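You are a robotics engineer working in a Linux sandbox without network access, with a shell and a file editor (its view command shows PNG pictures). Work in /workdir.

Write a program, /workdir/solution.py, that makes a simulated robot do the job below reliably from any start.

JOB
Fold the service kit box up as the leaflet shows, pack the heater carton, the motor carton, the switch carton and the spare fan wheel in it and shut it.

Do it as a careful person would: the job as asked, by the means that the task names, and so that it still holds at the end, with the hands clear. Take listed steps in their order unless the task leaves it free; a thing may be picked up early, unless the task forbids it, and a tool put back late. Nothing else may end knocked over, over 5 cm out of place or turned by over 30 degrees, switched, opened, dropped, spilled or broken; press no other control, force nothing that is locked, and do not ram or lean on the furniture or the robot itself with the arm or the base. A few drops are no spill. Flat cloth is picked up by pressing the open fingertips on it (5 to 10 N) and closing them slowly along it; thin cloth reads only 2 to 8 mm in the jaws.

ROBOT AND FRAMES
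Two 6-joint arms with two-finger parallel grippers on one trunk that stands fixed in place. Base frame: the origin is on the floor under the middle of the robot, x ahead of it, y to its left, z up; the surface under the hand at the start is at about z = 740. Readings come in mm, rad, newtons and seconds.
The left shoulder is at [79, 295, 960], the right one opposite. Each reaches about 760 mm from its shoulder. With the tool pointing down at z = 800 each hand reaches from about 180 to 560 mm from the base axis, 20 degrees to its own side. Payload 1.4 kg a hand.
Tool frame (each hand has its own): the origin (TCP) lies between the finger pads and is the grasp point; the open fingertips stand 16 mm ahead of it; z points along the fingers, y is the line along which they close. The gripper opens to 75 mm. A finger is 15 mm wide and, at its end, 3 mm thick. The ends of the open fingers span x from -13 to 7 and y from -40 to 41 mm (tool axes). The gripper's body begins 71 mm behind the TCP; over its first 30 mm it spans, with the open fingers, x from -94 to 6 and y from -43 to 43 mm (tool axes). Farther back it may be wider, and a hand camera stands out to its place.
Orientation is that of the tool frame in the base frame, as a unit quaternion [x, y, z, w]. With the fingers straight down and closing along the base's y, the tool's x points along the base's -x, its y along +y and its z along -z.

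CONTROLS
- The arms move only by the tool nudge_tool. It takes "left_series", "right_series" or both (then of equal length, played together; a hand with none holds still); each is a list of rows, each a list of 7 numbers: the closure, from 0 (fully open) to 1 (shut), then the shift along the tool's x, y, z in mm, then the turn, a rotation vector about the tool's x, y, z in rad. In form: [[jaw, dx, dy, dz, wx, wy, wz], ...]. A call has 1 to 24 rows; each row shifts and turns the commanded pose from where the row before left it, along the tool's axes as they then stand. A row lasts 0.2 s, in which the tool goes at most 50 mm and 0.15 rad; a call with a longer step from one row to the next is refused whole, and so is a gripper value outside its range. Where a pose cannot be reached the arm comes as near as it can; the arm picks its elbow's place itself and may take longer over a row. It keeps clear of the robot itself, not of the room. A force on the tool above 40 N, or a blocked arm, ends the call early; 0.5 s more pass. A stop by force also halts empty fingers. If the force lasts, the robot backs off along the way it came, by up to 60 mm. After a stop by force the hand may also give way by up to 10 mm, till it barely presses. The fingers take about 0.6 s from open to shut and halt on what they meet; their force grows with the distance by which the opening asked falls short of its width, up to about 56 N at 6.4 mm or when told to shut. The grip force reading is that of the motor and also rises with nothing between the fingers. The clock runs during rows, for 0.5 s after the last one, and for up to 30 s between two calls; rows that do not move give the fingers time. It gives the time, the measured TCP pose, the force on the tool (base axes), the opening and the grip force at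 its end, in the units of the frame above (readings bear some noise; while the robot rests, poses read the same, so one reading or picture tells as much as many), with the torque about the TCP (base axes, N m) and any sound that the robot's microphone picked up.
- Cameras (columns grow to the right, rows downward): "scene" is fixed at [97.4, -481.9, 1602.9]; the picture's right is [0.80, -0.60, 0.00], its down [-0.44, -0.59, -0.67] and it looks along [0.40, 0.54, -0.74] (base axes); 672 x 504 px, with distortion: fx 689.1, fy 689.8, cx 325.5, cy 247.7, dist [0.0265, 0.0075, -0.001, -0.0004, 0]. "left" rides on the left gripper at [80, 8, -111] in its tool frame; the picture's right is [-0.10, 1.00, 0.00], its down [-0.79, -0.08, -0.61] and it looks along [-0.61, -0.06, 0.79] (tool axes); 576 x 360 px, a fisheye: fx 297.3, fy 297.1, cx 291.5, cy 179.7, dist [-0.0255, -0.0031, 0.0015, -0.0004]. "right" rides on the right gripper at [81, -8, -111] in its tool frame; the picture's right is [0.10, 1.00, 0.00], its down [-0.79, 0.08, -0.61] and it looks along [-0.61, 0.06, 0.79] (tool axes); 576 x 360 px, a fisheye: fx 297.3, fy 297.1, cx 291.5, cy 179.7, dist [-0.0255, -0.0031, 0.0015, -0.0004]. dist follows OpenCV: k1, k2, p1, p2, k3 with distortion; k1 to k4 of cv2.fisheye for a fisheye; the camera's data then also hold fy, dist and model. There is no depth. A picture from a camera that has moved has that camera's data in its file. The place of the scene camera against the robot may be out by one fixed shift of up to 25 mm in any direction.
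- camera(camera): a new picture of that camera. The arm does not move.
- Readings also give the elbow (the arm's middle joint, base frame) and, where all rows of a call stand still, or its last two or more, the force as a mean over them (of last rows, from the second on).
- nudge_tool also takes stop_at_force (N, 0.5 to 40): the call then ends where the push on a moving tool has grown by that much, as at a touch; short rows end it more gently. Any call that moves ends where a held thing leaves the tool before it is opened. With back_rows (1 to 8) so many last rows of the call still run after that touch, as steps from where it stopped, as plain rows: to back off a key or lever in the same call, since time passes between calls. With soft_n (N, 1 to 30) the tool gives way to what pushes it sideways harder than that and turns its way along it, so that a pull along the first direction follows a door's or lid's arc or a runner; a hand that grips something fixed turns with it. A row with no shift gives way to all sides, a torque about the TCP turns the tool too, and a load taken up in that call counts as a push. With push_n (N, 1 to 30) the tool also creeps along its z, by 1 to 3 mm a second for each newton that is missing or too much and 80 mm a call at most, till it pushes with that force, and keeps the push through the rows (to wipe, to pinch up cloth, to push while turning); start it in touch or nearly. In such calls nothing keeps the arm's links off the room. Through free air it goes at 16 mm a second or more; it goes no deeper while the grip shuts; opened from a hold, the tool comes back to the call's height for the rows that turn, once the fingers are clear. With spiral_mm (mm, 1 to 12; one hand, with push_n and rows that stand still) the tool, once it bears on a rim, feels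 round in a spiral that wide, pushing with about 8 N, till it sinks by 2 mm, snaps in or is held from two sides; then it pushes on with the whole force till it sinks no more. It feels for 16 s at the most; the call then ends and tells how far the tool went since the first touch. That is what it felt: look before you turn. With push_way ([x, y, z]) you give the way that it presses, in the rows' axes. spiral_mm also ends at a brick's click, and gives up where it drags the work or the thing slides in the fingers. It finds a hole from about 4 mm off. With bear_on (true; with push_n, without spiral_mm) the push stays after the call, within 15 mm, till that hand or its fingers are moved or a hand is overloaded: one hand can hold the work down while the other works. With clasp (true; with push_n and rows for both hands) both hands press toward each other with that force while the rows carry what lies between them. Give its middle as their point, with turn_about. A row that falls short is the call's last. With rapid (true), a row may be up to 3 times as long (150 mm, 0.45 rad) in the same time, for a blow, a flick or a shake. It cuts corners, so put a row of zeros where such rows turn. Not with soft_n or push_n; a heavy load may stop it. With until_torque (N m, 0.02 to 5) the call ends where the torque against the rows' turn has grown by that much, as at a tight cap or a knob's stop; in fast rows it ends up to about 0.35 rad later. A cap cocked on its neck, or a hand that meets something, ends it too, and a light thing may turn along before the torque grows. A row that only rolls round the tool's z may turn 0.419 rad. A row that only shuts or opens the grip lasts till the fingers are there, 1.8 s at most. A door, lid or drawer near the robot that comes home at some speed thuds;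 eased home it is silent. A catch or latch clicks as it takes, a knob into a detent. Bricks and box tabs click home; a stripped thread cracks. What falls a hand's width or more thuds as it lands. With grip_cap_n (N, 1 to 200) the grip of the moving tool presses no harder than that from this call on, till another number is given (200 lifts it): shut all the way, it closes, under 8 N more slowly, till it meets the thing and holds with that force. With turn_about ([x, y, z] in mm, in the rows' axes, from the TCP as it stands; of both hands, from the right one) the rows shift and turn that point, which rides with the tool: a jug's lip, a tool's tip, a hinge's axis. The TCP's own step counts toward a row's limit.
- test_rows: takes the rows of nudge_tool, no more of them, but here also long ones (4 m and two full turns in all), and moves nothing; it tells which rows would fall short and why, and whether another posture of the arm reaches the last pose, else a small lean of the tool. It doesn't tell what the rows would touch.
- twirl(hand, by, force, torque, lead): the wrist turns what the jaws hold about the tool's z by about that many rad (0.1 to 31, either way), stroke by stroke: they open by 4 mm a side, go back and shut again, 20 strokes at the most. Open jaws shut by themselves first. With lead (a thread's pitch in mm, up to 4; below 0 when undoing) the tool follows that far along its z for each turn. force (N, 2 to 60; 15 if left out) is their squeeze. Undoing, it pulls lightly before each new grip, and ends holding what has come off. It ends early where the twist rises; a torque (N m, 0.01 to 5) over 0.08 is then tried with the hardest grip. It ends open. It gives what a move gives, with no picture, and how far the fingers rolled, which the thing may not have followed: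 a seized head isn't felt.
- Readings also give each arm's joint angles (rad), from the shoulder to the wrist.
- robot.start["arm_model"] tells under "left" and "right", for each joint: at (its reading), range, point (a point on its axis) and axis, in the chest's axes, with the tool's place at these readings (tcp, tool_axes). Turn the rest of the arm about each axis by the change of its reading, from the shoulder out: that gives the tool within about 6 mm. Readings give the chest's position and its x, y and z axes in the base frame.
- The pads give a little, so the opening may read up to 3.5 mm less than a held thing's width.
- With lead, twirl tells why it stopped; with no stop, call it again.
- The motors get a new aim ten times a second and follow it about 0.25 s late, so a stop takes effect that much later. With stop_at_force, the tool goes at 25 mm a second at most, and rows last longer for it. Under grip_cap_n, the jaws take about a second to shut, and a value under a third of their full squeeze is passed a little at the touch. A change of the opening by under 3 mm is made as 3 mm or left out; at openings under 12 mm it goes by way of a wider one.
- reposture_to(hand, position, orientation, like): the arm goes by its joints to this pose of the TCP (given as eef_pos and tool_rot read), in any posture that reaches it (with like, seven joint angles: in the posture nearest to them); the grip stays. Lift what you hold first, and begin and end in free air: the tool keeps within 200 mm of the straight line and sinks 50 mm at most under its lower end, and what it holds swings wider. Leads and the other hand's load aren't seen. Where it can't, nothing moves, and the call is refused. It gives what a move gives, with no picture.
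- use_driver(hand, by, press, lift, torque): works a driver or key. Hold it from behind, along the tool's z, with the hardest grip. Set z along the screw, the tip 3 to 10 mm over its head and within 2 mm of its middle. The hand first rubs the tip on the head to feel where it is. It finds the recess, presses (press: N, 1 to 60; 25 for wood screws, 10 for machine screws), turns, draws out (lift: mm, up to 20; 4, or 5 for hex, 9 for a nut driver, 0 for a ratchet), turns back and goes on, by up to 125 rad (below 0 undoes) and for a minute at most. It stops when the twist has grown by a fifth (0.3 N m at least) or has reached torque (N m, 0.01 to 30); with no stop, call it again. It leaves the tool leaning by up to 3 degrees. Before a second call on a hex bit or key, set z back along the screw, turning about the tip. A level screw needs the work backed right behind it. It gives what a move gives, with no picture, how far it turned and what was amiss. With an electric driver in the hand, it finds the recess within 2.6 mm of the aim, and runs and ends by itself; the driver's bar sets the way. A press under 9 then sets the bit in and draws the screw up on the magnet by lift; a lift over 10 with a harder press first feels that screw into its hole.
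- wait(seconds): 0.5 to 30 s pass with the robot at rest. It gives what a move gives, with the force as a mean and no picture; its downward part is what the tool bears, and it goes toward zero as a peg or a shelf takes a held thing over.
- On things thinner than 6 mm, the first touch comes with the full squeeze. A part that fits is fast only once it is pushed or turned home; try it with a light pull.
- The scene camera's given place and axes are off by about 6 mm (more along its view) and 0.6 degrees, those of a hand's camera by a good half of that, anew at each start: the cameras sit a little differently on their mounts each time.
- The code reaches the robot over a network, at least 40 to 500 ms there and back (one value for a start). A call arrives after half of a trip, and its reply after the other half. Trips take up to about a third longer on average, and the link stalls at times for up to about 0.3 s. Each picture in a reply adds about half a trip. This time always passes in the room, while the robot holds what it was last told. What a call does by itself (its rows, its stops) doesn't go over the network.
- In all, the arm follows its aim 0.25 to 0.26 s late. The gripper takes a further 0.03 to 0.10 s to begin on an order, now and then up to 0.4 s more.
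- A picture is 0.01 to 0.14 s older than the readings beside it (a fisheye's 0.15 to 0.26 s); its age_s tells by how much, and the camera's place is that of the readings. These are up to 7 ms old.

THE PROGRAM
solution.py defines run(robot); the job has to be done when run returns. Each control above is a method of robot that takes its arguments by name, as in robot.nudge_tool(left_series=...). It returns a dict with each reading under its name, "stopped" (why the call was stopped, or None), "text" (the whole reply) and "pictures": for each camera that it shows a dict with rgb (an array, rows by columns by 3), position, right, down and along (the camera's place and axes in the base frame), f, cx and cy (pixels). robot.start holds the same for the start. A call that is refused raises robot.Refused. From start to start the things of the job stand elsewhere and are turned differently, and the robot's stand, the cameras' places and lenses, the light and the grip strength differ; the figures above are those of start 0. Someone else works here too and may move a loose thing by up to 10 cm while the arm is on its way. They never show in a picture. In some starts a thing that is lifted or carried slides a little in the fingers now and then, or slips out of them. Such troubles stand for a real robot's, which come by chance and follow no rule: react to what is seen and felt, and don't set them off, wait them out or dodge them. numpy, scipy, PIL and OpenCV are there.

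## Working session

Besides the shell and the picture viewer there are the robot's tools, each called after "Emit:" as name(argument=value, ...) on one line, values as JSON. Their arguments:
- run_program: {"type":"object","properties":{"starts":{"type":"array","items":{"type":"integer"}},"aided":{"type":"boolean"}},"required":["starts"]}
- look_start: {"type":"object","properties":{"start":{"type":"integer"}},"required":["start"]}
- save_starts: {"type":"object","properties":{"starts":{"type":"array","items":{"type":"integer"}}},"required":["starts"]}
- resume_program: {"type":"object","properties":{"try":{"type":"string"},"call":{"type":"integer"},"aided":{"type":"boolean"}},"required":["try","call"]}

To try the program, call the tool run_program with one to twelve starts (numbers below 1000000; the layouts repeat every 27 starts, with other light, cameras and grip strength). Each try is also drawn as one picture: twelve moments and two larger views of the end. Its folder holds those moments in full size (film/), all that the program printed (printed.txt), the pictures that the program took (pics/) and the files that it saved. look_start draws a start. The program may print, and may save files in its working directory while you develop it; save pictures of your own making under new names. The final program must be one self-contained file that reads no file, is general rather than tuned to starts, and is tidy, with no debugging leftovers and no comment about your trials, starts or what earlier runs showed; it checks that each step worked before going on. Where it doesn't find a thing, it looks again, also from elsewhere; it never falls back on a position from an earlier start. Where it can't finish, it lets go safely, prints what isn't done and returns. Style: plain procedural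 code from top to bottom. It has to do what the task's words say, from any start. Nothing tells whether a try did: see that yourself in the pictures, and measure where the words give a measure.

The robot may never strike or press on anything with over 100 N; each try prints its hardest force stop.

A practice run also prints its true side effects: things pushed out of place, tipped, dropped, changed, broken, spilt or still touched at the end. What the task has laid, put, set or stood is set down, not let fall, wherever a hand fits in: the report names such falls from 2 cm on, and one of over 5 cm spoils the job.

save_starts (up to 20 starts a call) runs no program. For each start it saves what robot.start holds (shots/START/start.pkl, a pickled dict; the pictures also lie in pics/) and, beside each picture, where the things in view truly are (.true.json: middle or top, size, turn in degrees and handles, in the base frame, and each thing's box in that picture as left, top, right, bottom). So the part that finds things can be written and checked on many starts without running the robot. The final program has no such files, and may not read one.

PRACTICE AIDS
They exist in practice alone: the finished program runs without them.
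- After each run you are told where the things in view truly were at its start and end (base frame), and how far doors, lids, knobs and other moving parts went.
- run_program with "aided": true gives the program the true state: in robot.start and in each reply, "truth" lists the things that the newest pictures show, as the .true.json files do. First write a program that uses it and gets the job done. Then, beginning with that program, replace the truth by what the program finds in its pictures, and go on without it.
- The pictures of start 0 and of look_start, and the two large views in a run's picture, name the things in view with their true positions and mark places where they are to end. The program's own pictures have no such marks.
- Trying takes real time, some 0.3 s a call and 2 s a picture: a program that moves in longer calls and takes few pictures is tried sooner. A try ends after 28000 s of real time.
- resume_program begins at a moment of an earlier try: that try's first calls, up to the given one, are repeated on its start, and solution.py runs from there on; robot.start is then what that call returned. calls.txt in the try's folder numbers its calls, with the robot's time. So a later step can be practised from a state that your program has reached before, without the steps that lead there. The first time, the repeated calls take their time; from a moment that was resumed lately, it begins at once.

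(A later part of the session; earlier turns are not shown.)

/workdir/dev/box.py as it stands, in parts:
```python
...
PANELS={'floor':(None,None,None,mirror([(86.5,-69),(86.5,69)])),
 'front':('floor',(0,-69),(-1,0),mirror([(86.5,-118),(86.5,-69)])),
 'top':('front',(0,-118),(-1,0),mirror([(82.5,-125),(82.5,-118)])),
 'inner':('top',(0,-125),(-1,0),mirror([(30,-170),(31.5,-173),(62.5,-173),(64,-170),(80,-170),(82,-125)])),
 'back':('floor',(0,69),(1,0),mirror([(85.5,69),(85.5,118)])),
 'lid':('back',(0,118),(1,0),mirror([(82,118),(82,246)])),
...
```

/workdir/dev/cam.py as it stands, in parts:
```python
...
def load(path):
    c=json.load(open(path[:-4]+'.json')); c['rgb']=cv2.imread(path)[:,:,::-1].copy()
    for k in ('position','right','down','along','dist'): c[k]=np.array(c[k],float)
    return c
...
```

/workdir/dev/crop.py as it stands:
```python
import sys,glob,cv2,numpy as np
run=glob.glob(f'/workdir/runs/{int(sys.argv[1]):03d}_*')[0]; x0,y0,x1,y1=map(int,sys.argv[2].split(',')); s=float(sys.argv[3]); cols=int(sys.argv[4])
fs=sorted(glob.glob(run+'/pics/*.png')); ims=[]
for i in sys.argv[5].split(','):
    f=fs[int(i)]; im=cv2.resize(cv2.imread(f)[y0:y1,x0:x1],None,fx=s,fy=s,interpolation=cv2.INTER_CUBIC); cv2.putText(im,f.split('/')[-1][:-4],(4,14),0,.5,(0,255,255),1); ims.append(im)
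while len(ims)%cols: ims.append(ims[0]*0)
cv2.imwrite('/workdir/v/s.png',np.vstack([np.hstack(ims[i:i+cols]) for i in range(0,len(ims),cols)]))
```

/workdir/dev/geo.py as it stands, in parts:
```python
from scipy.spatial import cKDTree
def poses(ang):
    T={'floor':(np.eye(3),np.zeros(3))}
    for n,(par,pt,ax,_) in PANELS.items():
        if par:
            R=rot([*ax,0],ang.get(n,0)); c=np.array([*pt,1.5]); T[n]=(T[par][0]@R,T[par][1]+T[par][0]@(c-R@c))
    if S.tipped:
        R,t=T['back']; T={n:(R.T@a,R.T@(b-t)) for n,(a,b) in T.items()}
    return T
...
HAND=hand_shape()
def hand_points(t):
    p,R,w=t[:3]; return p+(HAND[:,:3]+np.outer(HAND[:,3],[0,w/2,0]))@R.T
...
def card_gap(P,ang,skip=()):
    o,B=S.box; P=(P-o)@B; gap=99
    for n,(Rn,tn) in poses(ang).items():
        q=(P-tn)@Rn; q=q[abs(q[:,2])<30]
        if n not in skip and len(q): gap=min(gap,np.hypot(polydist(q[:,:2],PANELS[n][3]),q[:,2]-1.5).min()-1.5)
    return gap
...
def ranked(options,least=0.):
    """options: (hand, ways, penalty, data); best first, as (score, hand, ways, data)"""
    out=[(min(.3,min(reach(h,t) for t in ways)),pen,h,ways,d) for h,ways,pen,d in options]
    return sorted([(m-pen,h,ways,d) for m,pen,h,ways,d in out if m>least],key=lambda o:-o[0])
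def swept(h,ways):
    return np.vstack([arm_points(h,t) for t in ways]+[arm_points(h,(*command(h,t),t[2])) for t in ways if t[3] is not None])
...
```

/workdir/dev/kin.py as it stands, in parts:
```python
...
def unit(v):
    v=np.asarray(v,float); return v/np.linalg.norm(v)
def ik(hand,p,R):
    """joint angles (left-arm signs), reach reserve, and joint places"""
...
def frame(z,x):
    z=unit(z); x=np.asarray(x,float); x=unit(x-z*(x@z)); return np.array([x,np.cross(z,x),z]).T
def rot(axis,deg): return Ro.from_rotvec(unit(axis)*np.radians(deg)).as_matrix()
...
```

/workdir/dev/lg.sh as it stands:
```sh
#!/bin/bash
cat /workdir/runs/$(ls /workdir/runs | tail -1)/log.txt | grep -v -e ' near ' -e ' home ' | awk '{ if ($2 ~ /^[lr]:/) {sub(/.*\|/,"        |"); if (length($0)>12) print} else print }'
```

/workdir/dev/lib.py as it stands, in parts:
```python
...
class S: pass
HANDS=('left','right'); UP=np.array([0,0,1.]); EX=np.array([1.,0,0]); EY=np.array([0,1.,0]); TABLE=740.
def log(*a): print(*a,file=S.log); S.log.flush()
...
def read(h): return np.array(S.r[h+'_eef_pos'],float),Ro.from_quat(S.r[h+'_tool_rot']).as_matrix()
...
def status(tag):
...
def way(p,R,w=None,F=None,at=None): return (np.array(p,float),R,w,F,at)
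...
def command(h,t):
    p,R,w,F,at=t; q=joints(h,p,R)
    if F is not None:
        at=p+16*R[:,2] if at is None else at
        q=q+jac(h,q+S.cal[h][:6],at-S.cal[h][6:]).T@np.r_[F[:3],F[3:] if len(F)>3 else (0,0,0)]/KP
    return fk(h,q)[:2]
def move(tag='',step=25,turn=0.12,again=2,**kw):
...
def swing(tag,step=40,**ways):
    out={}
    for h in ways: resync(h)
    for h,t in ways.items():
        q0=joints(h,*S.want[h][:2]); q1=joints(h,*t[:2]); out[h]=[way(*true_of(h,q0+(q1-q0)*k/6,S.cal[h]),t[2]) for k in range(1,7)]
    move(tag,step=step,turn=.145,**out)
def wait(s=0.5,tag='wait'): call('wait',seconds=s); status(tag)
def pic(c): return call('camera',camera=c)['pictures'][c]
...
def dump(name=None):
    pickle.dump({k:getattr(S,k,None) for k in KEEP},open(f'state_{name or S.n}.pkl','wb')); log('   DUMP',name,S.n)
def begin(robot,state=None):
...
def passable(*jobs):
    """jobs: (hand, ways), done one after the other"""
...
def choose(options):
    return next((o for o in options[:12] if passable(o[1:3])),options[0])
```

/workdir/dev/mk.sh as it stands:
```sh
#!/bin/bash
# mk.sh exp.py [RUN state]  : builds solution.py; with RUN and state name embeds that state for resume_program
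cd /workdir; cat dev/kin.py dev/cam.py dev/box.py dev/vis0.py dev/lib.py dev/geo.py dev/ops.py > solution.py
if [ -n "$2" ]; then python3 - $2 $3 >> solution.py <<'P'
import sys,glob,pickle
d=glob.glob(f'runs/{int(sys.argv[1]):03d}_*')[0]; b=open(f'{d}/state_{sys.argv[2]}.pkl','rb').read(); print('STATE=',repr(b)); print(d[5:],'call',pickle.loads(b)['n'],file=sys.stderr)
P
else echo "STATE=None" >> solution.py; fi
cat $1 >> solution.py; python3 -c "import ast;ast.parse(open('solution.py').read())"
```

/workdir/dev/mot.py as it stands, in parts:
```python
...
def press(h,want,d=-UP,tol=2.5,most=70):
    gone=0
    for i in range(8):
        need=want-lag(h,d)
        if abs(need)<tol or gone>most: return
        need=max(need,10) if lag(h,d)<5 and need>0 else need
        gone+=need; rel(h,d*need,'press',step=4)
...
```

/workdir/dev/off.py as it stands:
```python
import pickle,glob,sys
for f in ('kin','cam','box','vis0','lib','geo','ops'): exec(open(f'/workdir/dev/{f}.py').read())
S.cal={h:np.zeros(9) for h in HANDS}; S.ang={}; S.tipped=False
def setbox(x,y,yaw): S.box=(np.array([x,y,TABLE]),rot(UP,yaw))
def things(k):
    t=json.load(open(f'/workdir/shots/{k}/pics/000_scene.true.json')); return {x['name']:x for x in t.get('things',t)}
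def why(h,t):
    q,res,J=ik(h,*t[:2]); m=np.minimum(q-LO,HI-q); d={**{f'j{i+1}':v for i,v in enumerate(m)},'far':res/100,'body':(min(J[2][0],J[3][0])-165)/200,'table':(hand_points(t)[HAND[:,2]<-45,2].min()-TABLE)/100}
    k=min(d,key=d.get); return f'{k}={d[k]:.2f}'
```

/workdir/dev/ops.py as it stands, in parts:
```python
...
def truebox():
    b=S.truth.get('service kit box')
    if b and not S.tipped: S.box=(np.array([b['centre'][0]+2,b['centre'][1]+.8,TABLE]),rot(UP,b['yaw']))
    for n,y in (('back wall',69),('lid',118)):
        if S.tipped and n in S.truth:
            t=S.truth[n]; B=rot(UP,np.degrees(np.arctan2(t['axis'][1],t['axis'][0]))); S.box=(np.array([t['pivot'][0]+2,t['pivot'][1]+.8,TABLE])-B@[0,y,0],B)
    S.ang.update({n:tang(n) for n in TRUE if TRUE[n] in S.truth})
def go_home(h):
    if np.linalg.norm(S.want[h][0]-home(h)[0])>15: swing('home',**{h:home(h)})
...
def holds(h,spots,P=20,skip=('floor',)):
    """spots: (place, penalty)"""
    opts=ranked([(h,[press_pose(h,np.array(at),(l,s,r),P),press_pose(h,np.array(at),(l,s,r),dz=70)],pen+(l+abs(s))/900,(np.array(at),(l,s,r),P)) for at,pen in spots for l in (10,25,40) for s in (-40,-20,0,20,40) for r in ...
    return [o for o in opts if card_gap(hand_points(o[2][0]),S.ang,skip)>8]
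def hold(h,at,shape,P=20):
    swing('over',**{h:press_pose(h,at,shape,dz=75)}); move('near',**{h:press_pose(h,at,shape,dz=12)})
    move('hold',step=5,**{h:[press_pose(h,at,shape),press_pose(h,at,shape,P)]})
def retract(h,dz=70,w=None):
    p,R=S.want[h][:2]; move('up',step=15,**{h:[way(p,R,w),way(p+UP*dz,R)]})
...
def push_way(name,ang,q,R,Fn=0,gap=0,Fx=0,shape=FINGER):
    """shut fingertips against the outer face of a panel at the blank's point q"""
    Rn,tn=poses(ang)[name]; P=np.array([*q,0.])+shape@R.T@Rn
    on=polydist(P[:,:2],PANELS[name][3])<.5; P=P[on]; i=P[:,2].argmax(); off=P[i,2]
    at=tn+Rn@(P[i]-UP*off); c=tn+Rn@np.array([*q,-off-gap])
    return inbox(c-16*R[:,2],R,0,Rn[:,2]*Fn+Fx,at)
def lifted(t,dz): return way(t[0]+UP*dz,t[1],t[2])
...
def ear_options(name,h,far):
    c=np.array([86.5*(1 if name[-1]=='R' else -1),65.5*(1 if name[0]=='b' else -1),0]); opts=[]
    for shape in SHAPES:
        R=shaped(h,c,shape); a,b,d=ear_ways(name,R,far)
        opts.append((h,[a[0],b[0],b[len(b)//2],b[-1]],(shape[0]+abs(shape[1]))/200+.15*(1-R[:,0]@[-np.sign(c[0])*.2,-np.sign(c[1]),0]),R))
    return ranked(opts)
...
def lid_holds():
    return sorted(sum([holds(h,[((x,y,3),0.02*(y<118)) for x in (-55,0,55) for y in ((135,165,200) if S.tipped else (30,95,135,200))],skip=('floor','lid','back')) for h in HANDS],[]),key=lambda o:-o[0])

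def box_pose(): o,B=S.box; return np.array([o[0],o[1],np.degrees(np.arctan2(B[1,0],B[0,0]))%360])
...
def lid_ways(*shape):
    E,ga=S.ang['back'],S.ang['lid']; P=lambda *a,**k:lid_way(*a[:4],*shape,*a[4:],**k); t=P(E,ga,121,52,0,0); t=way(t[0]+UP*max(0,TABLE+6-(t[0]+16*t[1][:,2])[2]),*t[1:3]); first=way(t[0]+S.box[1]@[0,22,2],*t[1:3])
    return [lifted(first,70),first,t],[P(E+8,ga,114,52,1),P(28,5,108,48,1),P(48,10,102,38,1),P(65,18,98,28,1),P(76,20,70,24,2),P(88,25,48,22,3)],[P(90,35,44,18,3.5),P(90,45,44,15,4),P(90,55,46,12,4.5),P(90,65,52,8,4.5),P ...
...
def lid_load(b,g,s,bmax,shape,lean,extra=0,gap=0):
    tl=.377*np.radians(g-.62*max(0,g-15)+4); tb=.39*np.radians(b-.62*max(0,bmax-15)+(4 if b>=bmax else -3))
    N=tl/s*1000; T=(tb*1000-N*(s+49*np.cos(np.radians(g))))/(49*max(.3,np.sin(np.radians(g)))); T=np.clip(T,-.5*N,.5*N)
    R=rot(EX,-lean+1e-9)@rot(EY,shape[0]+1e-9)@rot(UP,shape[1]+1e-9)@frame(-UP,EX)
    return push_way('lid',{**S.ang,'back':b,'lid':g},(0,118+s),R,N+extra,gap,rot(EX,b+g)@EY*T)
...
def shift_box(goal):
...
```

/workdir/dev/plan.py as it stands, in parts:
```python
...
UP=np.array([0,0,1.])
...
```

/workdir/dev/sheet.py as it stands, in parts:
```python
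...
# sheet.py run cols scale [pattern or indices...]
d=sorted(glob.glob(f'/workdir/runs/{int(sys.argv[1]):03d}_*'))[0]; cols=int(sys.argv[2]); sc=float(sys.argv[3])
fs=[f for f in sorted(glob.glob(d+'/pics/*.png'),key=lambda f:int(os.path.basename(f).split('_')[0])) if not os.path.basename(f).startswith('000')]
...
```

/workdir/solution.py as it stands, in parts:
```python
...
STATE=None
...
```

```bash
cd /workdir; python3 - <<'E'
s=open('dev/geo.py').read()
s=s[:s.index('def swept')]+'''BALLS=np.array([(0,0,0,-200,30),(0,0,0,-144,30),(0,0,0,-80,26),(1,0,0,-67,49),(1,-75,-8,-16,26),(1,-85,-13,19,13),(1,-85,19,-15,15),(1,-81,13,14,17),(1,-50,0,-2,32),(2,-2,0,4,36),(2,0,0,60,22),
 (3,-95,-52,-63,12),(3,-95,54,-66,12),(3,-50,-50,-65,9),(3,-50,57,-55,11),(3,-7,-64,-65,7),(3,-3,65,-65,7),(3,-50,0,-38,12),(3,-8,0,-10,12),(3,4,0,8,15),(3,93,0,-127,10),(3,87,0,-104,7),(3,35,0,-117,9)],float)
def balls(h,p,R):
    q,_,J=ik(h,p,R); a=np.array([np.sin(q[0]),np.cos(q[0]),0]); u,d=unit(J[2]-J[1]),unit(J[3]-J[2]); x=np.cross(a,d)
    O=np.array([J[2],J[3],J[3],p]); A=np.array([np.c_[np.cross(a,u),a,u],np.c_[x,a,d],np.c_[x,np.cross(R[:,2],x),R[:,2]],R]); k=BALLS[:,0].astype(int)
    return np.c_[O[k]+np.einsum('kij,kj->ki',A[k],BALLS[:,1:4]),BALLS[:,4]]
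def swept(h,ways):
    return np.vstack([balls(h,*command(h,way(*t[:2]))) for t in ways]+[balls(h,*command(h,t)) for t in ways if t[3] is not None])
def apart(A,B): return (cdist(A[:,:3],B[:,:3])-A[:,3,None]-B[:,3]).min()
def pair(work,holds):
    """the best working option with the best holding option that keeps clear of it"""
    both=[]; pts=[swept(k[1],k[2][:1]) for k in holds[:400]]
    for w in work[:30]:
        A=swept(w[1],w[2])
        for k,P in zip(holds,pts):
            if k[1]!=w[1]:
                gap=min(70,apart(A,P)); both.append((min(w[0],k[0],(gap-15)/100)+.2*(w[0]+k[0]+gap/300),w,k,gap))
    both.sort(key=lambda b:-b[0])
    best=next((b for b in both[:10] if passable((b[2][1],b[2][2][::-1]),b[1][1:3])),both[0])
    log('   pair',round(best[0],2),round(best[1][0],2),best[1][1],round(best[2][0],2),best[2][3],np.round(best[3]))
    return best[1:3]
'''
s=s.replace('from scipy.spatial import cKDTree','from scipy.spatial.distance import cdist')
open('dev/geo.py','w').write(s)
E
cat > dev/t10.py <<'E'
exec(open('/workdir/dev/off.py').read())
for k,v in pickle.load(open(glob.glob('runs/068*/state_twisted.pkl')[0],'rb')).items(): setattr(S,k,v)
S.log=sys.stdout; passable=lambda *a:True
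print(S.ang,box_pose())
for n in ('bearR','bearL'):
    w,k=pair(sorted(sum([ear_options(n,h,172) for h in HANDS],[]),key=lambda o:-o[0]),lid_holds())
    H=sorted(sum([holds(h,[((x,y,3),0) for x in (-45,0,45) for y in (-35,0,30)]) for h in HANDS],[]),key=lambda o:-o[0])
    w,k=pair(sorted(sum([ear_options(n,h,172) for h in HANDS],[]),key=lambda o:-o[0]),H)
E
time python3 dev/t10.py
```

```text
{'sideR': 89.0, 'sideL': 89.0, 'fearR': 89.6, 'fearL': 89.6, 'bearR': 79.2, 'bearL': 78.0, 'front': 89.4, 'top': 88.3, 'inner': 90.8, 'back': 3.7, 'wingR': 61.0, 'flap': 78.2, 'wingL': 72.2, 'lid': 10.0} [395.   49.8 180. ]
   pair 0.08 0.15 left 0.25 (array([-55,  95,   3]), (10, 20, 0), 20) 14.0
   pair 0.19 0.1 right 0.25 (array([-45,   0,   3]), (25, -20, 0), 20) 27.0
   pair 0.14 0.08 right 0.11 (array([ 55, 135,   3]), (25, 0, -55), 20) 25.0
   pair 0.18 0.08 right 0.29 (array([45,  0,  3]), (10, 0, 105), 20) 38.0
real	0m15.334s
user	0m15.191s
sys	0m0.118s
```

```bash
cd /workdir; python3 - <<'E'
s=open('dev/e1.py').read()
s=s.replace("key=lambda o:-o[0]),lid_holds())","key=lambda o:-o[0]),sorted(sum([holds(h,[((x,y,3),0) for x in (-45,0,45) for y in (-35,0)]) for h in HANDS],[]),key=lambda o:-o[0]))")
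open('dev/e1.py','w').write(s)
E
dev/mk.sh dev/e1.py 68 twisted
```

```text
068_start5 call 450
```

Emit:
resume_program(try="068_start5", call=450, aided=true)

```text
start 5: the program ran to its end; ended at 1048 s after 89 calls; force stops 0; side effects: svc box lid is still touched; picture: runs/073_start5/film.png
truly, at the start (base frame, mm): service kit box middle [423.0, 6.0, 741.0], turned 172.0 degrees; heater carton middle [442.0, 275.0, 753.0], turned 2.0 degrees; service kit box inside top [422.0, 4.0, 743.0], turned 172.0 degrees; motor carton middle [692.0, 149.0, 753.0], turned -20.0 degrees; switch carton middle [465.0, -357.0, 751.0], turned -180.0 degrees; spare fan wheel middle [513.0, -282.0, 748.0], turned -163.0 degrees; service kit box right side middle [312.0, 20.0, 741.0], turned to 0.0 degrees (shut 90.0, open 0.0); service kit box right front ear middle [325.0, 114.0, 741.0], turned to -0.0 degrees (shut 90.0, open 0.0); service kit box right lid wing middle [299.0, -165.0, 741.0], turned to 0.0 degrees (shut 90.0, open 0.0); service kit box right back ear middle [300.0, -72.0, 741.0], turned to 0.0 degrees (shut 90.0, open 0.0); service kit box lid middle [399.0, -175.0, 741.0], turned to -0.0 degrees (shut 90.0, open 0.0); service kit box back wall middle [410.0, -87.0, 741.0], turned to -0.0 degrees (shut 90.0, open 0.0); service kit box front wall middle [435.0, 99.0, 741.0], turned to -0.0 degrees (shut 90.0, open 0.0); service kit box wall top middle [439.0, 126.0, 741.0], turned to -0.0 degrees (shut 90.0, open 0.0); service kit box lid flap middle [388.0, -258.0, 741.0], turned to 0.0 degrees (shut 90.0, open 0.0); service kit box inner wall middle [442.0, 153.0, 741.0], turned to -0.0 degrees (shut 90.0, open 0.0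)
truly, at the end (base frame, mm): service kit box middle [388.0, 195.0, 742.0], turned -174.0 degrees; heater carton middle [445.0, 289.0, 753.0], turned 6.0 degrees; service kit box inside top [388.0, 193.0, 743.0], turned -174.0 degrees; motor carton middle [692.0, 149.0, 753.0], turned -20.0 degrees; switch carton middle [465.0, -357.0, 751.0], turned -180.0 degrees; spare fan wheel middle [514.0, -288.0, 748.0], turned -168.0 degrees; service kit box lid middle [397.0, 105.0, 851.0], turned to 25.3 degrees (shut 90.0, open 0.0); service kit box back wall middle [396.0, 116.0, 764.0], turned to 64.4 degrees (shut 90.0, open 0.0); service kit box lid flap middle [395.0, 125.0, 918.0], turned to 78.6 degrees (shut 90.0, open 0.0); service kit box right back ear middle [335.0, 125.0, 767.0], turned to 92.8 degrees (shut 90.0, open 0.0); service kit box left lid wing middle [482.0, 132.0, 854.0], turned to 71.9 degrees (shut 90.0, open 0.0); service kit box right lid wing middle [305.0, 112.0, 854.0], turned to 60.9 degrees (shut 90.0, open 0.0); service kit box left back ear middle [454.0, 136.0, 767.0], turned to 90.8 degrees (shut 90.0, open 0.0); service kit box wall top middle [381.0, 261.0, 791.0], turned to 87.9 degrees (shut 90.0, open 0.0); service kit box right side middle [301.0, 187.0, 766.0], turned to 89.1 degrees (shut 90.0, open 0.0); service kit box left side middle [474.0, 204.0, 766.0], turned to 89.1 degrees (shut 90.0, open 0.0)
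truly, parts that move: service kit box right side turns from 90 (shut) to 0 (open) degrees: 0 at the start, 0 to 89.1 on the way, 89.1 at the end; service kit box right front ear turns from 90 (shut) to 0 (open) degrees: -0 at the start, -0 to 89.6 on the way, 89.6 at the end; service kit box right lid wing turns from 90 (shut) to 0 (open) degrees: 0 at the start, 0 to 61 on the way, 60.9 at the end; service kit box right back ear turns from 90 (shut) to 0 (open) degrees: 0 at the start, 0 to 172 on the way, 92.8 at the end; service kit box lid turns from 90 (shut) to 0 (open) degrees: -0 at the start, -0 to 41.5 on the way, 25.3 at the end; service kit box back wall turns from 90 (shut) to 0 (open) degrees: -0 at the start, -0 to 90.8 on the way, 64.4 at the end; service kit box front wall turns from 90 (shut) to 0 (open) degrees: -0 at the start, -0 to 89.4 on the way, 89.4 at the end; service kit box wall top turns from 90 (shut) to 0 (open) degrees: -0 at the start, -0 to 88.4 on the way, 87.9 at the end
```

```bash
cd /workdir; dev/lg.sh | grep -v -e ' over ' -e ' up ' -e ' down ' -e ' hold ' -e '| err' -e resync -e ' close ' -e ' ease ' | cut -c1-150
```

```text
   pair 0.19 0.1 right 0.25 (array([-45,   0,   3]), (25, -20, 0), 20) 27.0
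#458 arc r:[51,44,28] e[3,-7,4] F[0,2,1] o0 g46 |  rbe=130
#460 arc r:[68,29,25] e[-1,3,1] F[0,5,3] o0 g46 |  rbe=172
#462 back r:[47,88,88] e[0,1,-3] F[1,0,0] o0 g46 | 393 49 741 y180 t0 rbe=93
   pair 0.18 0.08 right 0.29 (array([45,  0,  3]), (10, 0, 105), 20) 38.0
#474 arc r:[-53,45,29] e[-4,-4,4] F[4,4,1] o0 g45 | 393 50 742 y-180 t1 lbe=133
#476 arc r:[-68,33,29] e[-5,6,5] F[5,3,2] o0 g45 | 396 53 741 y-178 t0 lbe=172
#478 back r:[-47,88,86] e[1,2,-6] F[0,-1,-2] o0 g44 | 396 54 742 y-178 t0 lbe=91
   DUMP ears 483
#490 under r:[0,239,22] e[0,2,-2] F[-4,3,-2] o0 g43 |  
#492 raise r:[-1,154,129] e[-1,0,-1] F[-6,2,-1] o0 g43 |  l=37
#494 raise r:[-1,62,150] e[0,-4,6] F[-3,0,-1] o0 g43 | 396 53 741 y-178 t0 
        |  bwl=68
#496 back r:[0,202,93] e[0,-1,1] F[1,-1,1] o0 g42 |  l=17
#501 fork l:[1,-65,38] e[1,-1,0] F[0,0,3] o45 g0 |  
#502 fork l:[1,-65,37] e[1,-1,-1] F[-1,0,0] o21 g0 |  
#503 fork l:[1,-65,38] e[1,-1,-1] F[0,0,0] o21 g0 |  
(30, 0, 1)
   DUMP fork 505
#506 shut r:[2,147,134] e[2,-1,-3] F[0,1,0] o0 g43 | 396 58 742 y-178 t1 l=21
#508 shut r:[2,97,152] e[2,-2,0] F[1,2,0] o0 g43 | 396 56 749 y-178 t6 l=26
        |  bwl=55
#510 shut r:[1,44,146] e[1,0,-1] F[2,3,0] o0 g43 |  l=31 bwl=74
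#512 shut r:[3,-2,123] e[3,-1,-1] F[2,4,3] o0 g43 | 395 57 749 y-179 t6 l=41 bwl=91
#514 shut r:[2,4,114] e[2,16,7] F[-5,1,10] o0 g43 | 396 62 741 y-178 t0 
#516 wiggle r:[2,2,113] e[2,14,7] F[2,7,8] o0 g43 | 396 65 741 y-178 t0 
#518 shut r:[2,2,112] e[2,19,19] F[0,6,15] o0 g43 |  
#520 wiggle r:[2,2,112] e[2,19,19] F[2,7,15] o0 g43 |  
#522 shut r:[4,17,89] e[3,38,9] F[-1,5,13] o0 g43 | 395 71 741 y-179 t0 rbe=94 lbe=94
#524 wiggle r:[4,18,88] e[4,39,8] F[1,8,12] o0 g42 |  rbe=95
        |  lbe=95
#526 shut r:[5,26,79] e[4,48,5] F[4,12,11] o0 g43 |  
#528 wiggle r:[5,26,79] e[4,48,5] F[2,8,11] o0 g43 |  rbe=96 lbe=96
   DUMP in 529
#530 out l:[3,-101,92] e[3,-1,-6] F[-1,0,-1] o24 g0 r:[6,-10,57] e[5,14,-16] F[0,1,1] o0 g43 | 388 191 742 y-175 t0 l=26 bwl=65 rbe=93 lbe=91
#531 shut r:[9,-8,33] e[8,20,-27] F[-1,1,0] o0 g43 | 388 192 742 y-175 t0 
#533 shut r:[12,-11,18] e[11,18,-33] F[1,3,0] o0 g42 | 388 194 742 y-175 t0 
#535 press r:[13,-11,15] e[12,19,-36] F[0,1,0] o0 g43 | 388 194 741 y-175 t0 lf=80
      >> right hand out of reach, approached as far as the arm can: row 3 (row 3: the arm would meet the other arm; short by 5.0 mm and 0.017 rad)
      >> right hand out of reach, approached as far as the arm can: row 3 (row 3: the arm would meet the other arm; short by 5.0 mm and 0.017 rad)
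   DUMP shut 536
#538 wait l:[3,-100,92] e[3,-1,-6] F[-1,0,0] o24 g0 r:[12,-11,45] e[-1,0,0] F[0,1,-1] o0 g43 |  
```

```bash
cd /workdir; ls runs/073_start5/pics | grep scene.png | tr '\n' ' '; python3 dev/crop.py 73 40,130,300,380 2 3 7,8,10
```

```text
508_scene.png 525_scene.png 541_scene.png 556_scene.png 563_scene.png 565_scene.png 567_scene.png 569_scene.png 571_scene.png 573_scene.png 575_scene.png 577_scene.png 579_scene.png 581_scene.png 583_scene.png 585_scene.png 587_scene.png 590_scene.png 592_scene.png 594_scene.png 597_scene.png Traceback (most recent call last):
  File "/workdir/dev/crop.py", line 7, in <module>
    cv2.imwrite('/workdir/v/s.png',np.vstack([np.hstack(ims[i:i+cols]) for i in range(0,len(ims),cols)]))
                                              ~~~~~~~~~^^^^^^^^^^^^^^^
    return _nx.concatenate(arrs, 1, dtype=dtype, casting=casting)
           ~~~~~~~~~~~~~~~^^^^^^^^^^^^^^^^^^^^^^^^^^^^^^^^^^^^^^^
ValueError: all the input array dimensions except for the concatenation axis must match exactly, but along dimension 0, the array at index 0 has size 460 and the array at index 1 has size 500
```

View /workdir/v/s.png

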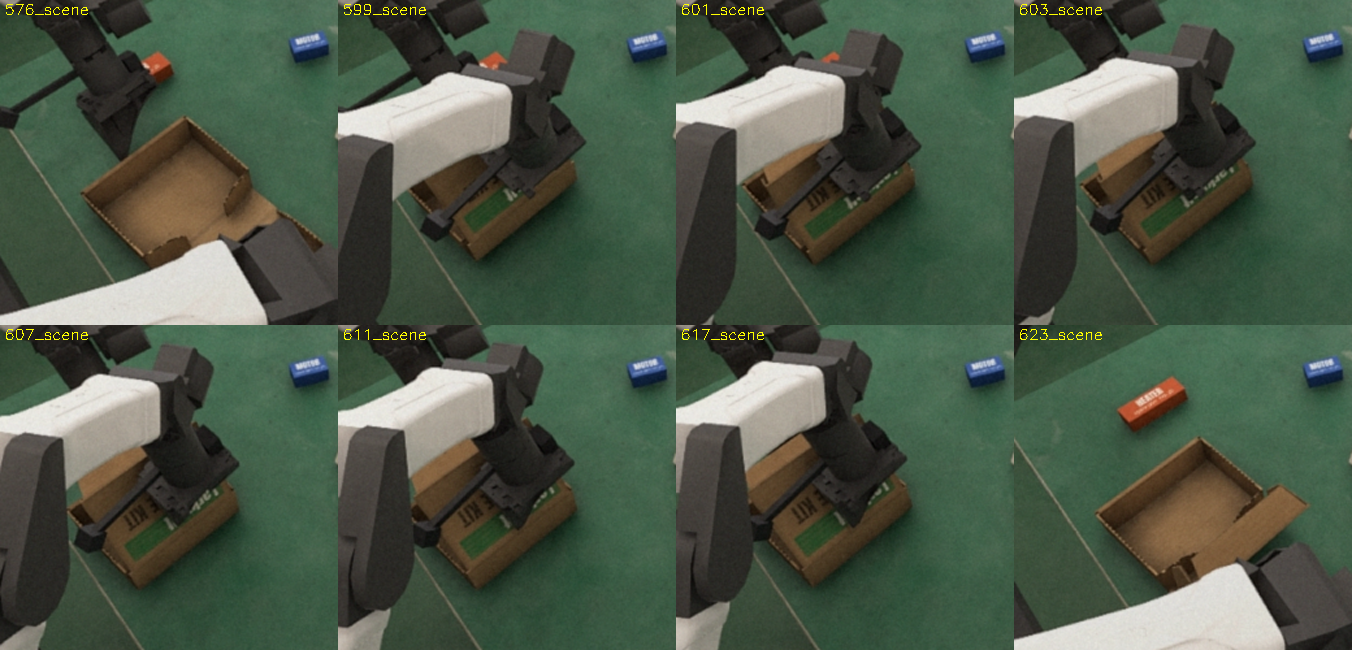

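```bash
cd /workdir; cat dev/crop.py; cat > dev/crop.py <<'E'
import sys,glob,cv2,numpy as np
d=glob.glob(f'/workdir/runs/{int(sys.argv[1]):03d}_*')[0]; x0,y0,x1,y1=map(int,sys.argv[2].split(',')); s=float(sys.argv[3]); cols=int(sys.argv[4]); ims=[]
for i in sys.argv[5].split(','):
    f=glob.glob(f'{d}/pics/{int(i):03d}_*.png')[0]; im=np.zeros((y1-y0,x1-x0,3),np.uint8); c=cv2.imread(f)[y0:y1,x0:x1]; im[:c.shape[0],:c.shape[1]]=c
    im=cv2.resize(im,None,fx=s,fy=s,interpolation=cv2.INTER_CUBIC); cv2.putText(im,f.split('/')[-1][:-4],(4,16),0,.5,(0,255,255)); ims.append(im)
while len(ims)%cols: ims.append(ims[0]*0)
cv2.imwrite('/workdir/v/s.png',np.vstack([np.hstack(ims[i:i+cols]) for i in range(0,len(ims),cols)]))
E
python3 dev/crop.py 73 60,130,280,380 2 3 569,571,581
```

```text
import sys,glob,cv2,numpy as np
run=glob.glob(f'/workdir/runs/{int(sys.argv[1]):03d}_*')[0]; x0,y0,x1,y1=map(int,sys.argv[2].split(',')); s=float(sys.argv[3]); cols=int(sys.argv[4])
fs=sorted(glob.glob(run+'/pics/*.png')); ims=[]
for i in sys.argv[5].split(','):
    f=fs[int(i)]; im=cv2.resize(cv2.imread(f)[y0:y1,x0:x1],None,fx=s,fy=s,interpolation=cv2.INTER_CUBIC); cv2.putText(im,f.split('/')[-1][:-4],(4,14),0,.5,(0,255,255),1); ims.append(im)
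while len(ims)%cols: ims.append(ims[0]*0)
cv2.imwrite('/workdir/v/s.png',np.vstack([np.hstack(ims[i:i+cols]) for i in range(0,len(ims),cols)]))
```

View /workdir/v/s.png

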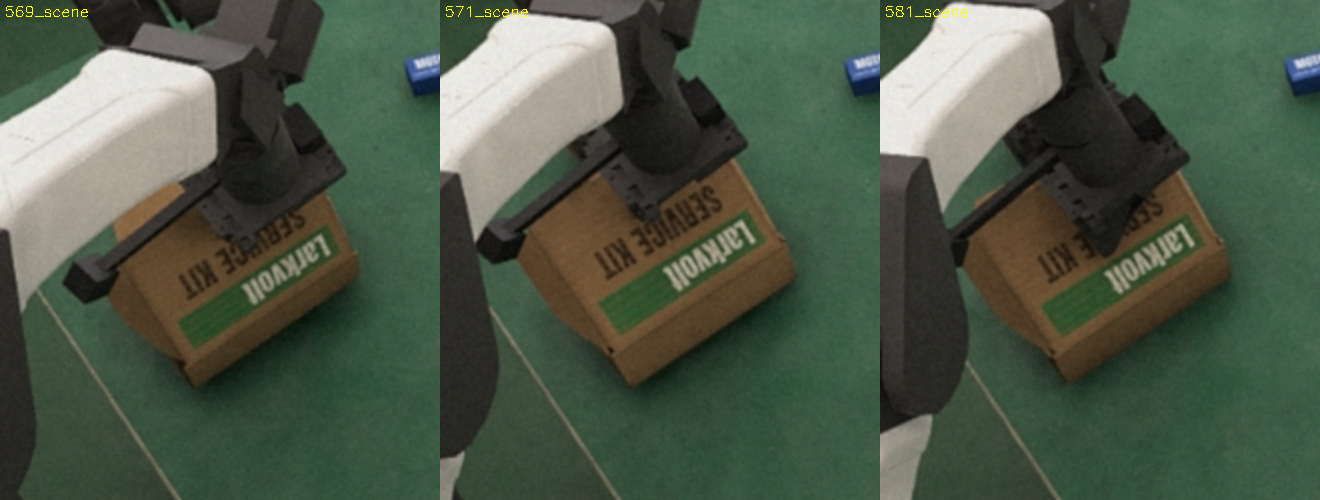

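```bash
cd /workdir
cat > dev/t10.py <<'E'
exec(open('/workdir/dev/off.py').read())
setbox(370,0,270)
def clear(b,g):
    Rn,tn=poses({'back':b,'lid':g,'wingR':92})['wingR']; poly=np.array(PANELS['wingR'][3],float); P=np.vstack([a+(c-a)*np.linspace(0,1,30)[:,None] for a,c in zip(poly,poly[1:])])
    P=tn+np.c_[P,np.full(len(P),1.5)]@Rn.T; m=(P[:,1]>63.5)&(P[:,1]<67.5)
    return P[m,2].min()-48.5 if m.any() else 99, P[P[:,1]<64,2].min()-50 if (P[:,1]<64).any() else 99
for b in (50,60,70,75,80,85,90): print(b,' '.join(f'{g}:{clear(b,g)[0]:.0f}/{clear(b,g)[1]:.0f}' for g in (30,40,45,50,55,60,65,70,80,90)))
def load(b,g,s,d):
    Rn,tn=poses({'back':b,'lid':g})['lid']; p=tn+Rn@[0,118+s,1.5+d]; h=tn+Rn@[0,118,1.5]; c=np.array([0,69,1.5])
    tb=.39*np.radians(b-39+7); tl=.38*np.radians(g-max(0,.6*g-15)+7)
    F=np.linalg.solve([[-(p-c)[2],(p-c)[1]],[-(p-h)[2],(p-h)[1]]],[tb*1000,tl*1000]); return p[1:].round(),F.round(1)
for b,g in ((45,12),(48,22),(53,30),(60,36),(70,42),(77,46),(82,50),(85,55),(87,62),(88,70)): print(b,g,*load(b,g,85,24),*load(b,g,65,24))
E
python3 dev/t10.py
```

```text
50 30:99/99 40:28/33 45:20/25 50:15/18 55:10/12 60:6/7 65:3/3 70:-1/-1 80:-7/-7 90:-13/-14
60 30:22/25 40:13/15 45:10/11 50:7/7 55:4/4 60:1/1 65:-1/-2 70:-4/-4 80:-8/-9 90:-13/-16
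70 30:11/11 40:7/6 45:5/4 50:3/2 55:2/0 60:-0/-2 65:-2/-4 70:-4/-6 80:-8/-12 90:-13/-23
75 30:8/8 40:5/5 45:4/3 50:3/1 55:1/-0 60:-0/-3 65:-2/-5 70:-3/-7 80:-7/-16 90:-11/-27
80 30:7/6 40:5/3 45:3/2 50:2/1 55:1/-2 60:-0/-4 65:-1/-6 70:-3/-10 80:-5/-20 90:-9/-31
85 30:6/5 40:5/3 45:4/1 50:3/-1 55:3/-3 60:2/-6 65:1/-10 70:-0/-14 80:-3/-25 90:-6/-35
90 30:7/4 40:6/1 45:6/-1 50:5/-3 55:5/-6 60:5/-9 65:5/-14 70:99/-20 80:99/-30 90:99/-39
45 12 [130. 121.] [-2.7 -3.7] [119. 104.] [-2.7 -3.8]
48 22 [108. 126.] [-2.6 -5.4] [101. 107.] [-2.7 -5.6]
53 30 [ 85. 128.] [-1.8 -5.2] [ 83. 108.] [-2.  -5.5]
60 36 [ 61. 126.] [-1.3 -4.2] [ 63. 106.] [-1.5 -4.7]
70 42 [ 32. 117.] [-1.2 -3.2] [39. 99.] [-1.5 -3.9]
77 46 [ 14. 107.] [-1.4 -2.8] [24. 91.] [-1.6 -3.6]
82 50 [ 1. 97.] [-1.7 -2.7] [14. 82.] [-1.8 -3.6]
85 55 [-7. 87.] [-1.7 -2.9] [ 8. 74.] [-1.7 -3.8]
87 62 [-14.  74.] [-1.5 -3.2] [ 3. 63.] [-1.5 -4.3]
88 70 [-17.  60.] [-1.1 -3.7] [ 1. 53.] [-1.2 -4.8]
```

```bash
cd /workdir; cat >> dev/ops.py <<'E'
def wing_way(name,b,g,th,R,k=0,gap=0,s=92,d=24,more=0):
    sg=1 if name[-1]=='R' else -1; T=poses({'back':b,'lid':g}); Rn,tn=T['lid']; p=tn+Rn@[0,118+s,1.5+d]; u=p-tn-Rn@[0,118,1.5]; v=p-[0,69,1.5]
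    tb=390*np.radians(b-32); tl=380*np.radians(g-max(0,.6*g-15)+7)+more
    F=np.r_[0,np.linalg.solve([[-v[2],v[1]],[-u[2],u[1]]],[tb,tl])]*k/2; r=d/np.sin(np.radians(th))
    return push_way(name,{**S.ang,'back':b,'lid':g,name:th},(sg*(82+r),118+s),R,260*np.radians(th-S.ang[name]+(12 if th>S.ang[name] else 0))/r,gap,F)
SHUT=((48,22),(53,30),(61,36),(70,41),(78,45),(83,50),(86,56),(88,62),(89,67))
def clamp_options(h,name):
    sg=1 if name[-1]=='R' else -1; opts=[]
    for lean,fore,roll in itertools.product((25,35,45),(-15,0,15,30),range(-180,180,30)):
        R=rot(EY,sg*lean)@rot(EX,fore+1e-9)@rot(UP,roll+1e-9)@frame(-UP,EX); b,g=S.ang['back'],S.ang['lid']; first=wing_way(name,b,g,S.ang[name],R,gap=15)
        opts.append((h,[lifted(first,70),first]+[wing_way(name,*x,97,R,1) for x in SHUT[::4]],abs(35-lean)/300+abs(fore)/300,(R,lean,fore,roll)))
    return ranked(opts)
def clamp_pair():
    near=S.box[1][1,0]>0; names={'left':'wingR' if near else 'wingL','right':'wingL' if near else 'wingR'}; O={h:clamp_options(h,names[h])[:25] for h in HANDS}
    B={h:[[swept(h,[t]) for t in o[2]] for o in O[h]] for h in HANDS}; out=[]
    for (a,A),(b,Bb) in itertools.product(zip(O['left'],B['left']),zip(O['right'],B['right'])):
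        gap=min(apart(x,y) for x,y in zip(A,Bb)); out.append((min(a[0],b[0],(gap-15)/100)+.2*(a[0]+b[0]),a,b,gap))
    return names,max(out,key=lambda o:o[0]) if out else None
E
cat > dev/t10.py <<'E'
exec(open('/workdir/dev/off.py').read())
S.ang={'back':45,'lid':12,'wingL':65,'wingR':65}
for pose in ((340,0,270),(380,0,270),(420,0,270),(395,50,180),(395,30,225),(395,0,250),(450,0,90)):
    setbox(*pose); n,o=clamp_pair(); print(pose,o and (round(o[0],2),round(o[1][0],2),o[1][3][1:],round(o[2][0],2),o[2][3][1:],round(o[3])))
E
time python3 dev/t10.py
```

```text
(340, 0, 270) (0.42, 0.3, (35, 0, -180), 0.3, (35, 0, -150), 95)
(380, 0, 270) (0.37, 0.27, (45, 0, -180), 0.27, (45, 0, -150), 95)
(420, 0, 270) (0.35, 0.25, (35, 15, -180), 0.25, (35, 15, -150), 69)
(395, 50, 180) None
(395, 30, 225) (np.float64(-0.02), np.float64(-0.06), (25, 30, 30), np.float64(0.29), (35, 0, 30), 49)
(395, 0, 250) (0.3, 0.2, (35, 30, -180), 0.3, (35, 0, -120), 88)
(450, 0, 90) (0.42, 0.3, (35, 0, -30), 0.3, (35, 0, -180), 52)
real	0m13.876s
user	0m13.813s
sys	0m0.048s
```

```bash
cd /workdir; python3 - <<'E'
s=open('dev/ops.py').read()
s=s.replace("abs(35-lean)/300+abs(fore)/300,(R,lean,fore,roll)))\n    return ranked(opts)","abs(35-lean)/300+abs(fore)/300+.3*max(0,sg*R[0,0])+.05*abs(R[0,0]),(R,lean,fore,roll)))\n    return [o for o in ranked(opts)[:40] if min(card_gap(hand_points(t)[HAND[:,2]<-15],{**S.ang,'back':x[0],'lid':x[1],'wingL':w,'wingR':w}) for t,x,w in zip(o[2][1:],[(b,g),*SHUT[::4]],(S.ang[name],97,97,97)))>5]")
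open('dev/ops.py','w').write(s)
E
sed -i 's/for pose in .*/for pose in ((340,0,270),(380,0,270),(420,0,270)):/; s/S.ang={/S.ang={"sideL":89,"sideR":89,"front":90,"top":90,"inner":90,"fearL":90,"fearR":90,"bearL":90,"bearR":90,"flap":66,/' dev/t10.py; python3 dev/t10.py
cat > dev/e1.py <<'E'
def run(robot):
    begin(robot,STATE); F,K='left','right'
    k=choose([k for k in holds(F,[((0,-25,3),0),((0,-10,3),.05)]) if (S.box[1].T@k[2][0][1])[1,2]>.35 and abs((S.box[1].T@k[2][0][1])[0,2])<.25]); hold(F,*k[3]); S.show=(K,)
    sh=(10,0); a,b,c=lid_ways(*sh)
    swing('over',**{K:a[0]}); move('down',step=8,**{K:a[1]}); move('under',step=5,**{K:a[2]}); pic(K); status('')
    W=[lid_load(*x[:3],0,sh,x[3]) for x in ((14,8,114,52),(30,12,110,48),(48,15,106,40),(65,20,100,34),(78,22,95,30))]
    for t in (W[:3],W[3:]): move('raise',step=10,**{K:t}); pic(K); status('')
    first=way(*lid_load(38,11,108,0,sh,42,0,25)[:3]); move('back',step=12,**{K:[way(*t[:3]) for t in W[-2:1:-1]]+[first]})
    retract(F,90); retract(K,90); go_home(F); go_home(K); pic('scene'); truebox(); status('')
    h=shift_box((370,0,270)); retract(h,60); go_home(h); pic('scene'); truebox(); status(''); log(S.ang); dump('turned')
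    names,(sc,a,b,gap)=clamp_pair(); log(names,a[3][1:],b[3][1:],gap); R={'left':a[3][0],'right':b[3][0]}; S.show=HANDS
    swing('over',left=a[2][0],right=b[2][0]); move('down',step=10,left=a[2][1],right=b[2][1]); b0,g0=S.ang['back'],S.ang['lid']
    move('clamp',step=4,**{h:[wing_way(names[h],b0,g0,th,R[h]) for th in (S.ang[names[h]],80,97,97)] for h in HANDS}); pic('scene'); status('')
    for x in SHUT:
        if x[0]+x[1]>b0+g0+5: move('shut',step=6,**{h:[wing_way(names[h],*x,97,R[h],1)]*2 for h in HANDS}); pic('scene'); status('')
    dump('in')
    move('open',step=6,**{h:[wing_way(names[h],*x,88,R[h],1,-0),way(*wing_way(names[h],*x,88,R[h],0,15)[:3])] for h in HANDS}); wait(2); pic('scene'); status('')
E
dev/mk.sh dev/e1.py 73 ears
```

```text
(340, 0, 270) (np.float64(0.39), np.float64(0.28), (35, 0, -60), np.float64(0.28), (35, 0, -120), 96)
(380, 0, 270) (np.float64(0.34), np.float64(0.24), (35, 15, -90), np.float64(0.24), (35, 15, -90), 84)
(420, 0, 270) (np.float64(0.31), np.float64(0.22), (35, 15, -60), np.float64(0.22), (35, 15, -120), 83)073_start5 call 483
```

Emit:
resume_program(try="073_start5", call=483, aided=true)

```text
start 5: the program ran to its end; ended at 1065 s after 52 calls; force stops 0; side effects: none; picture: runs/074_start5/film.png
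truly, at the start (base frame, mm): service kit box middle [423.0, 6.0, 741.0], turned 172.0 degrees; heater carton middle [442.0, 275.0, 753.0], turned 2.0 degrees; service kit box inside top [422.0, 4.0, 743.0], turned 172.0 degrees; motor carton middle [692.0, 149.0, 753.0], turned -20.0 degrees; switch carton middle [465.0, -357.0, 751.0], turned -180.0 degrees; spare fan wheel middle [513.0, -282.0, 748.0], turned -163.0 degrees; service kit box right side middle [312.0, 20.0, 741.0], turned to 0.0 degrees (shut 90.0, open 0.0); service kit box right front ear middle [325.0, 114.0, 741.0], turned to -0.0 degrees (shut 90.0, open 0.0); service kit box right lid wing middle [299.0, -165.0, 741.0], turned to 0.0 degrees (shut 90.0, open 0.0); service kit box right back ear middle [300.0, -72.0, 741.0], turned to 0.0 degrees (shut 90.0, open 0.0); service kit box lid middle [399.0, -175.0, 741.0], turned to -0.0 degrees (shut 90.0, open 0.0); service kit box back wall middle [410.0, -87.0, 741.0], turned to -0.0 degrees (shut 90.0, open 0.0); service kit box front wall middle [435.0, 99.0, 741.0], turned to -0.0 degrees (shut 90.0, open 0.0); service kit box wall top middle [439.0, 126.0, 741.0], turned to -0.0 degrees (shut 90.0, open 0.0); service kit box lid flap middle [388.0, -258.0, 741.0], turned to 0.0 degrees (shut 90.0, open 0.0); service kit box inner wall middle [442.0, 153.0, 741.0], turned to -0.0 degrees (shut 90.0, open 0.0)
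truly, at the end (base frame, mm): service kit box middle [372.0, 19.0, 741.0], turned -93.0 degrees; heater carton middle [446.0, 262.0, 753.0], turned 4.0 degrees; service kit box inside top [373.0, 19.0, 743.0], turned -93.0 degrees; motor carton middle [692.0, 149.0, 753.0], turned -20.0 degrees; switch carton middle [465.0, -357.0, 751.0], turned -180.0 degrees; spare fan wheel middle [514.0, -288.0, 748.0], turned -168.0 degrees; service kit box left side middle [376.0, 105.0, 766.0], turned to 90.3 degrees (shut 90.0, open 0.0); service kit box right side middle [367.0, -68.0, 766.0], turned to 89.1 degrees (shut 90.0, open 0.0); service kit box wall top middle [306.0, 22.0, 791.0], turned to 88.3 degrees (shut 90.0, open 0.0); service kit box right front ear middle [303.0, -36.0, 766.0], turned to 89.6 degrees (shut 90.0, open 0.0); service kit box inner wall middle [309.0, 22.0, 767.0], turned to 90.9 degrees (shut 90.0, open 0.0); service kit box front wall middle [302.0, 22.0, 766.0], turned to 89.4 degrees (shut 90.0, open 0.0); service kit box left back ear middle [440.0, 74.0, 766.0], turned to 90.7 degrees (shut 90.0, open 0.0); service kit box right back ear middle [433.0, -44.0, 766.0], turned to 92.6 degrees (shut 90.0, open 0.0); service kit box back wall middle [463.0, 14.0, 751.0], turned to 22.7 degrees (shut 90.0, open 0.0); service kit box right lid wing middle [525.0, -80.0, 814.0], turned to 61.1 degrees (shut 90.0, open 0.0)
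truly, parts that move: service kit box right side turns from 90 (shut) to 0 (open) degrees: 0 at the start, 0 to 89.1 on the way, 89.1 at the end; service kit box right front ear turns from 90 (shut) to 0 (open) degrees: -0 at the start, -0 to 89.6 on the way, 89.6 at the end; service kit box right lid wing turns from 90 (shut) to 0 (open) degrees: 0 at the start, 0 to 61.1 on the way, 61.1 at the end; service kit box right back ear turns from 90 (shut) to 0 (open) degrees: 0 at the start, 0 to 172 on the way, 92.6 at the end; service kit box lid turns from 90 (shut) to 0 (open) degrees: -0 at the start, -0 to 37.2 on the way, 15.2 at the end; service kit box back wall turns from 90 (shut) to 0 (open) degrees: -0 at the start, -0 to 67.9 on the way, 22.7 at the end; service kit box front wall turns from 90 (shut) to 0 (open) degrees: -0 at the start, -0 to 89.4 on the way, 89.4 at the end; service kit box wall top turns from 90 (shut) to 0 (open) degrees: -0 at the start, -0 to 88.4 on the way, 88.3 at the end
```

```bash
cd /workdir; dev/lg.sh | grep -v -e ' over ' -e ' up ' -e ' down ' -e ' hold ' -e '| err' -e resync -e ' close ' -e ' ease ' | cut -c1-190
```

```text
#490 under r:[1,239,23] e[1,2,-2] F[-2,2,0] o0 g43 |  
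#492 raise r:[0,155,129] e[0,1,-2] F[1,1,-2] o0 g43 | 396 53 741 y-178 t0 l=37
#494 raise r:[0,62,150] e[0,-4,6] F[4,3,0] o0 g43 |  bwl=68
#496 back r:[-1,203,94] e[-1,0,2] F[0,-1,3] o0 g43 |  l=17
shift left ('sideL', -20)
#505 grip l:[-85,-22,29] e[1,-2,-1] F[0,0,1] o2 g60 | 397 53 742 y-177 t0 ls=90
#506 carry l:[44,-33,30] e[-2,1,0] F[0,1,1] o2 g60 | 375 -1 744 y-91 t1 
#507 free l:[69,-39,81] e[3,-3,-5] F[0,0,-2] o30 g0 | 376 -1 741 y-90 t0 bwl=26
{'sideR': 89.1, 'sideL': 90.3, 'fearR': 89.6, 'fearL': 89.6, 'bearR': 92.8, 'bearL': 90.8, 'front': 89.4, 'top': 88.3, 'inner': 90.9, 'back': 26.4, 'wingR': 60.9, 'flap': 78.0, 'wingL': 72.2
   DUMP turned 510
{'left': 'wingL', 'right': 'wingR'} (35, 15, -90) (35, 15, -90) 87.66898855542185
#513 clamp l:[-53,157,114] e[29,-5,9] F[0,0,0] o0 g46 r:[43,154,117] e[-38,-9,12] F[1,-1,1] o0 g45 | 372 19 741 y-93 t0 l=15 bwl=23
#515 shut l:[-60,94,126] e[22,-15,-7] F[0,3,0] o0 g46 r:[50,94,133] e[-32,-15,0] F[1,-1,-3] o0 g45 |  
#517 shut l:[-60,74,133] e[22,-11,-3] F[1,1,0] o0 g46 r:[52,74,139] e[-30,-11,4] F[0,-1,-2] o0 g45 |  
#519 shut l:[-60,50,136] e[21,-6,2] F[1,2,0] o0 g46 r:[53,51,143] e[-28,-6,9] F[0,1,-1] o0 g44 |  
#521 shut l:[-61,25,131] e[21,-5,6] F[0,3,0] o0 g46 r:[53,26,140] e[-28,-3,14] F[1,2,-1] o0 g45 |  
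#523 shut l:[-61,4,124] e[21,-4,10] F[1,1,1] o0 g46 r:[54,6,130] e[-28,-2,16] F[0,2,0] o0 g44 |  
#525 shut l:[-62,-11,112] e[20,-5,10] F[0,2,0] o0 g46 r:[54,-9,119] e[-27,-3,17] F[1,2,0] o0 g44 |  
#527 shut l:[-62,-20,101] e[20,-5,12] F[0,1,1] o0 g46 r:[53,-19,107] e[-28,-3,18] F[0,1,0] o0 g44 |  
#529 shut l:[-62,-26,89] e[20,-4,13] F[-1,-1,1] o0 g46 r:[54,-24,97] e[-28,-2,21] F[1,1,1] o0 g44 |  
#531 shut l:[-63,-28,79] e[19,-3,13] F[0,0,2] o0 g45 r:[54,-27,88] e[-27,-2,21] F[0,1,1] o0 g45 |  
   DUMP in 532
#533 open l:[-102,-27,63] e[1,-3,-3] F[0,0,-1] o0 g46 r:[102,-25,65] e[0,-1,-1] F[-1,-4,-1] o0 g44 |  
#534 wait l:[-102,-27,63] e[1,-3,-3] F[1,0,-1] o0 g46 r:[103,-25,65] e[0,-1,-1] F[0,0,-1] o0 g44 |  
```

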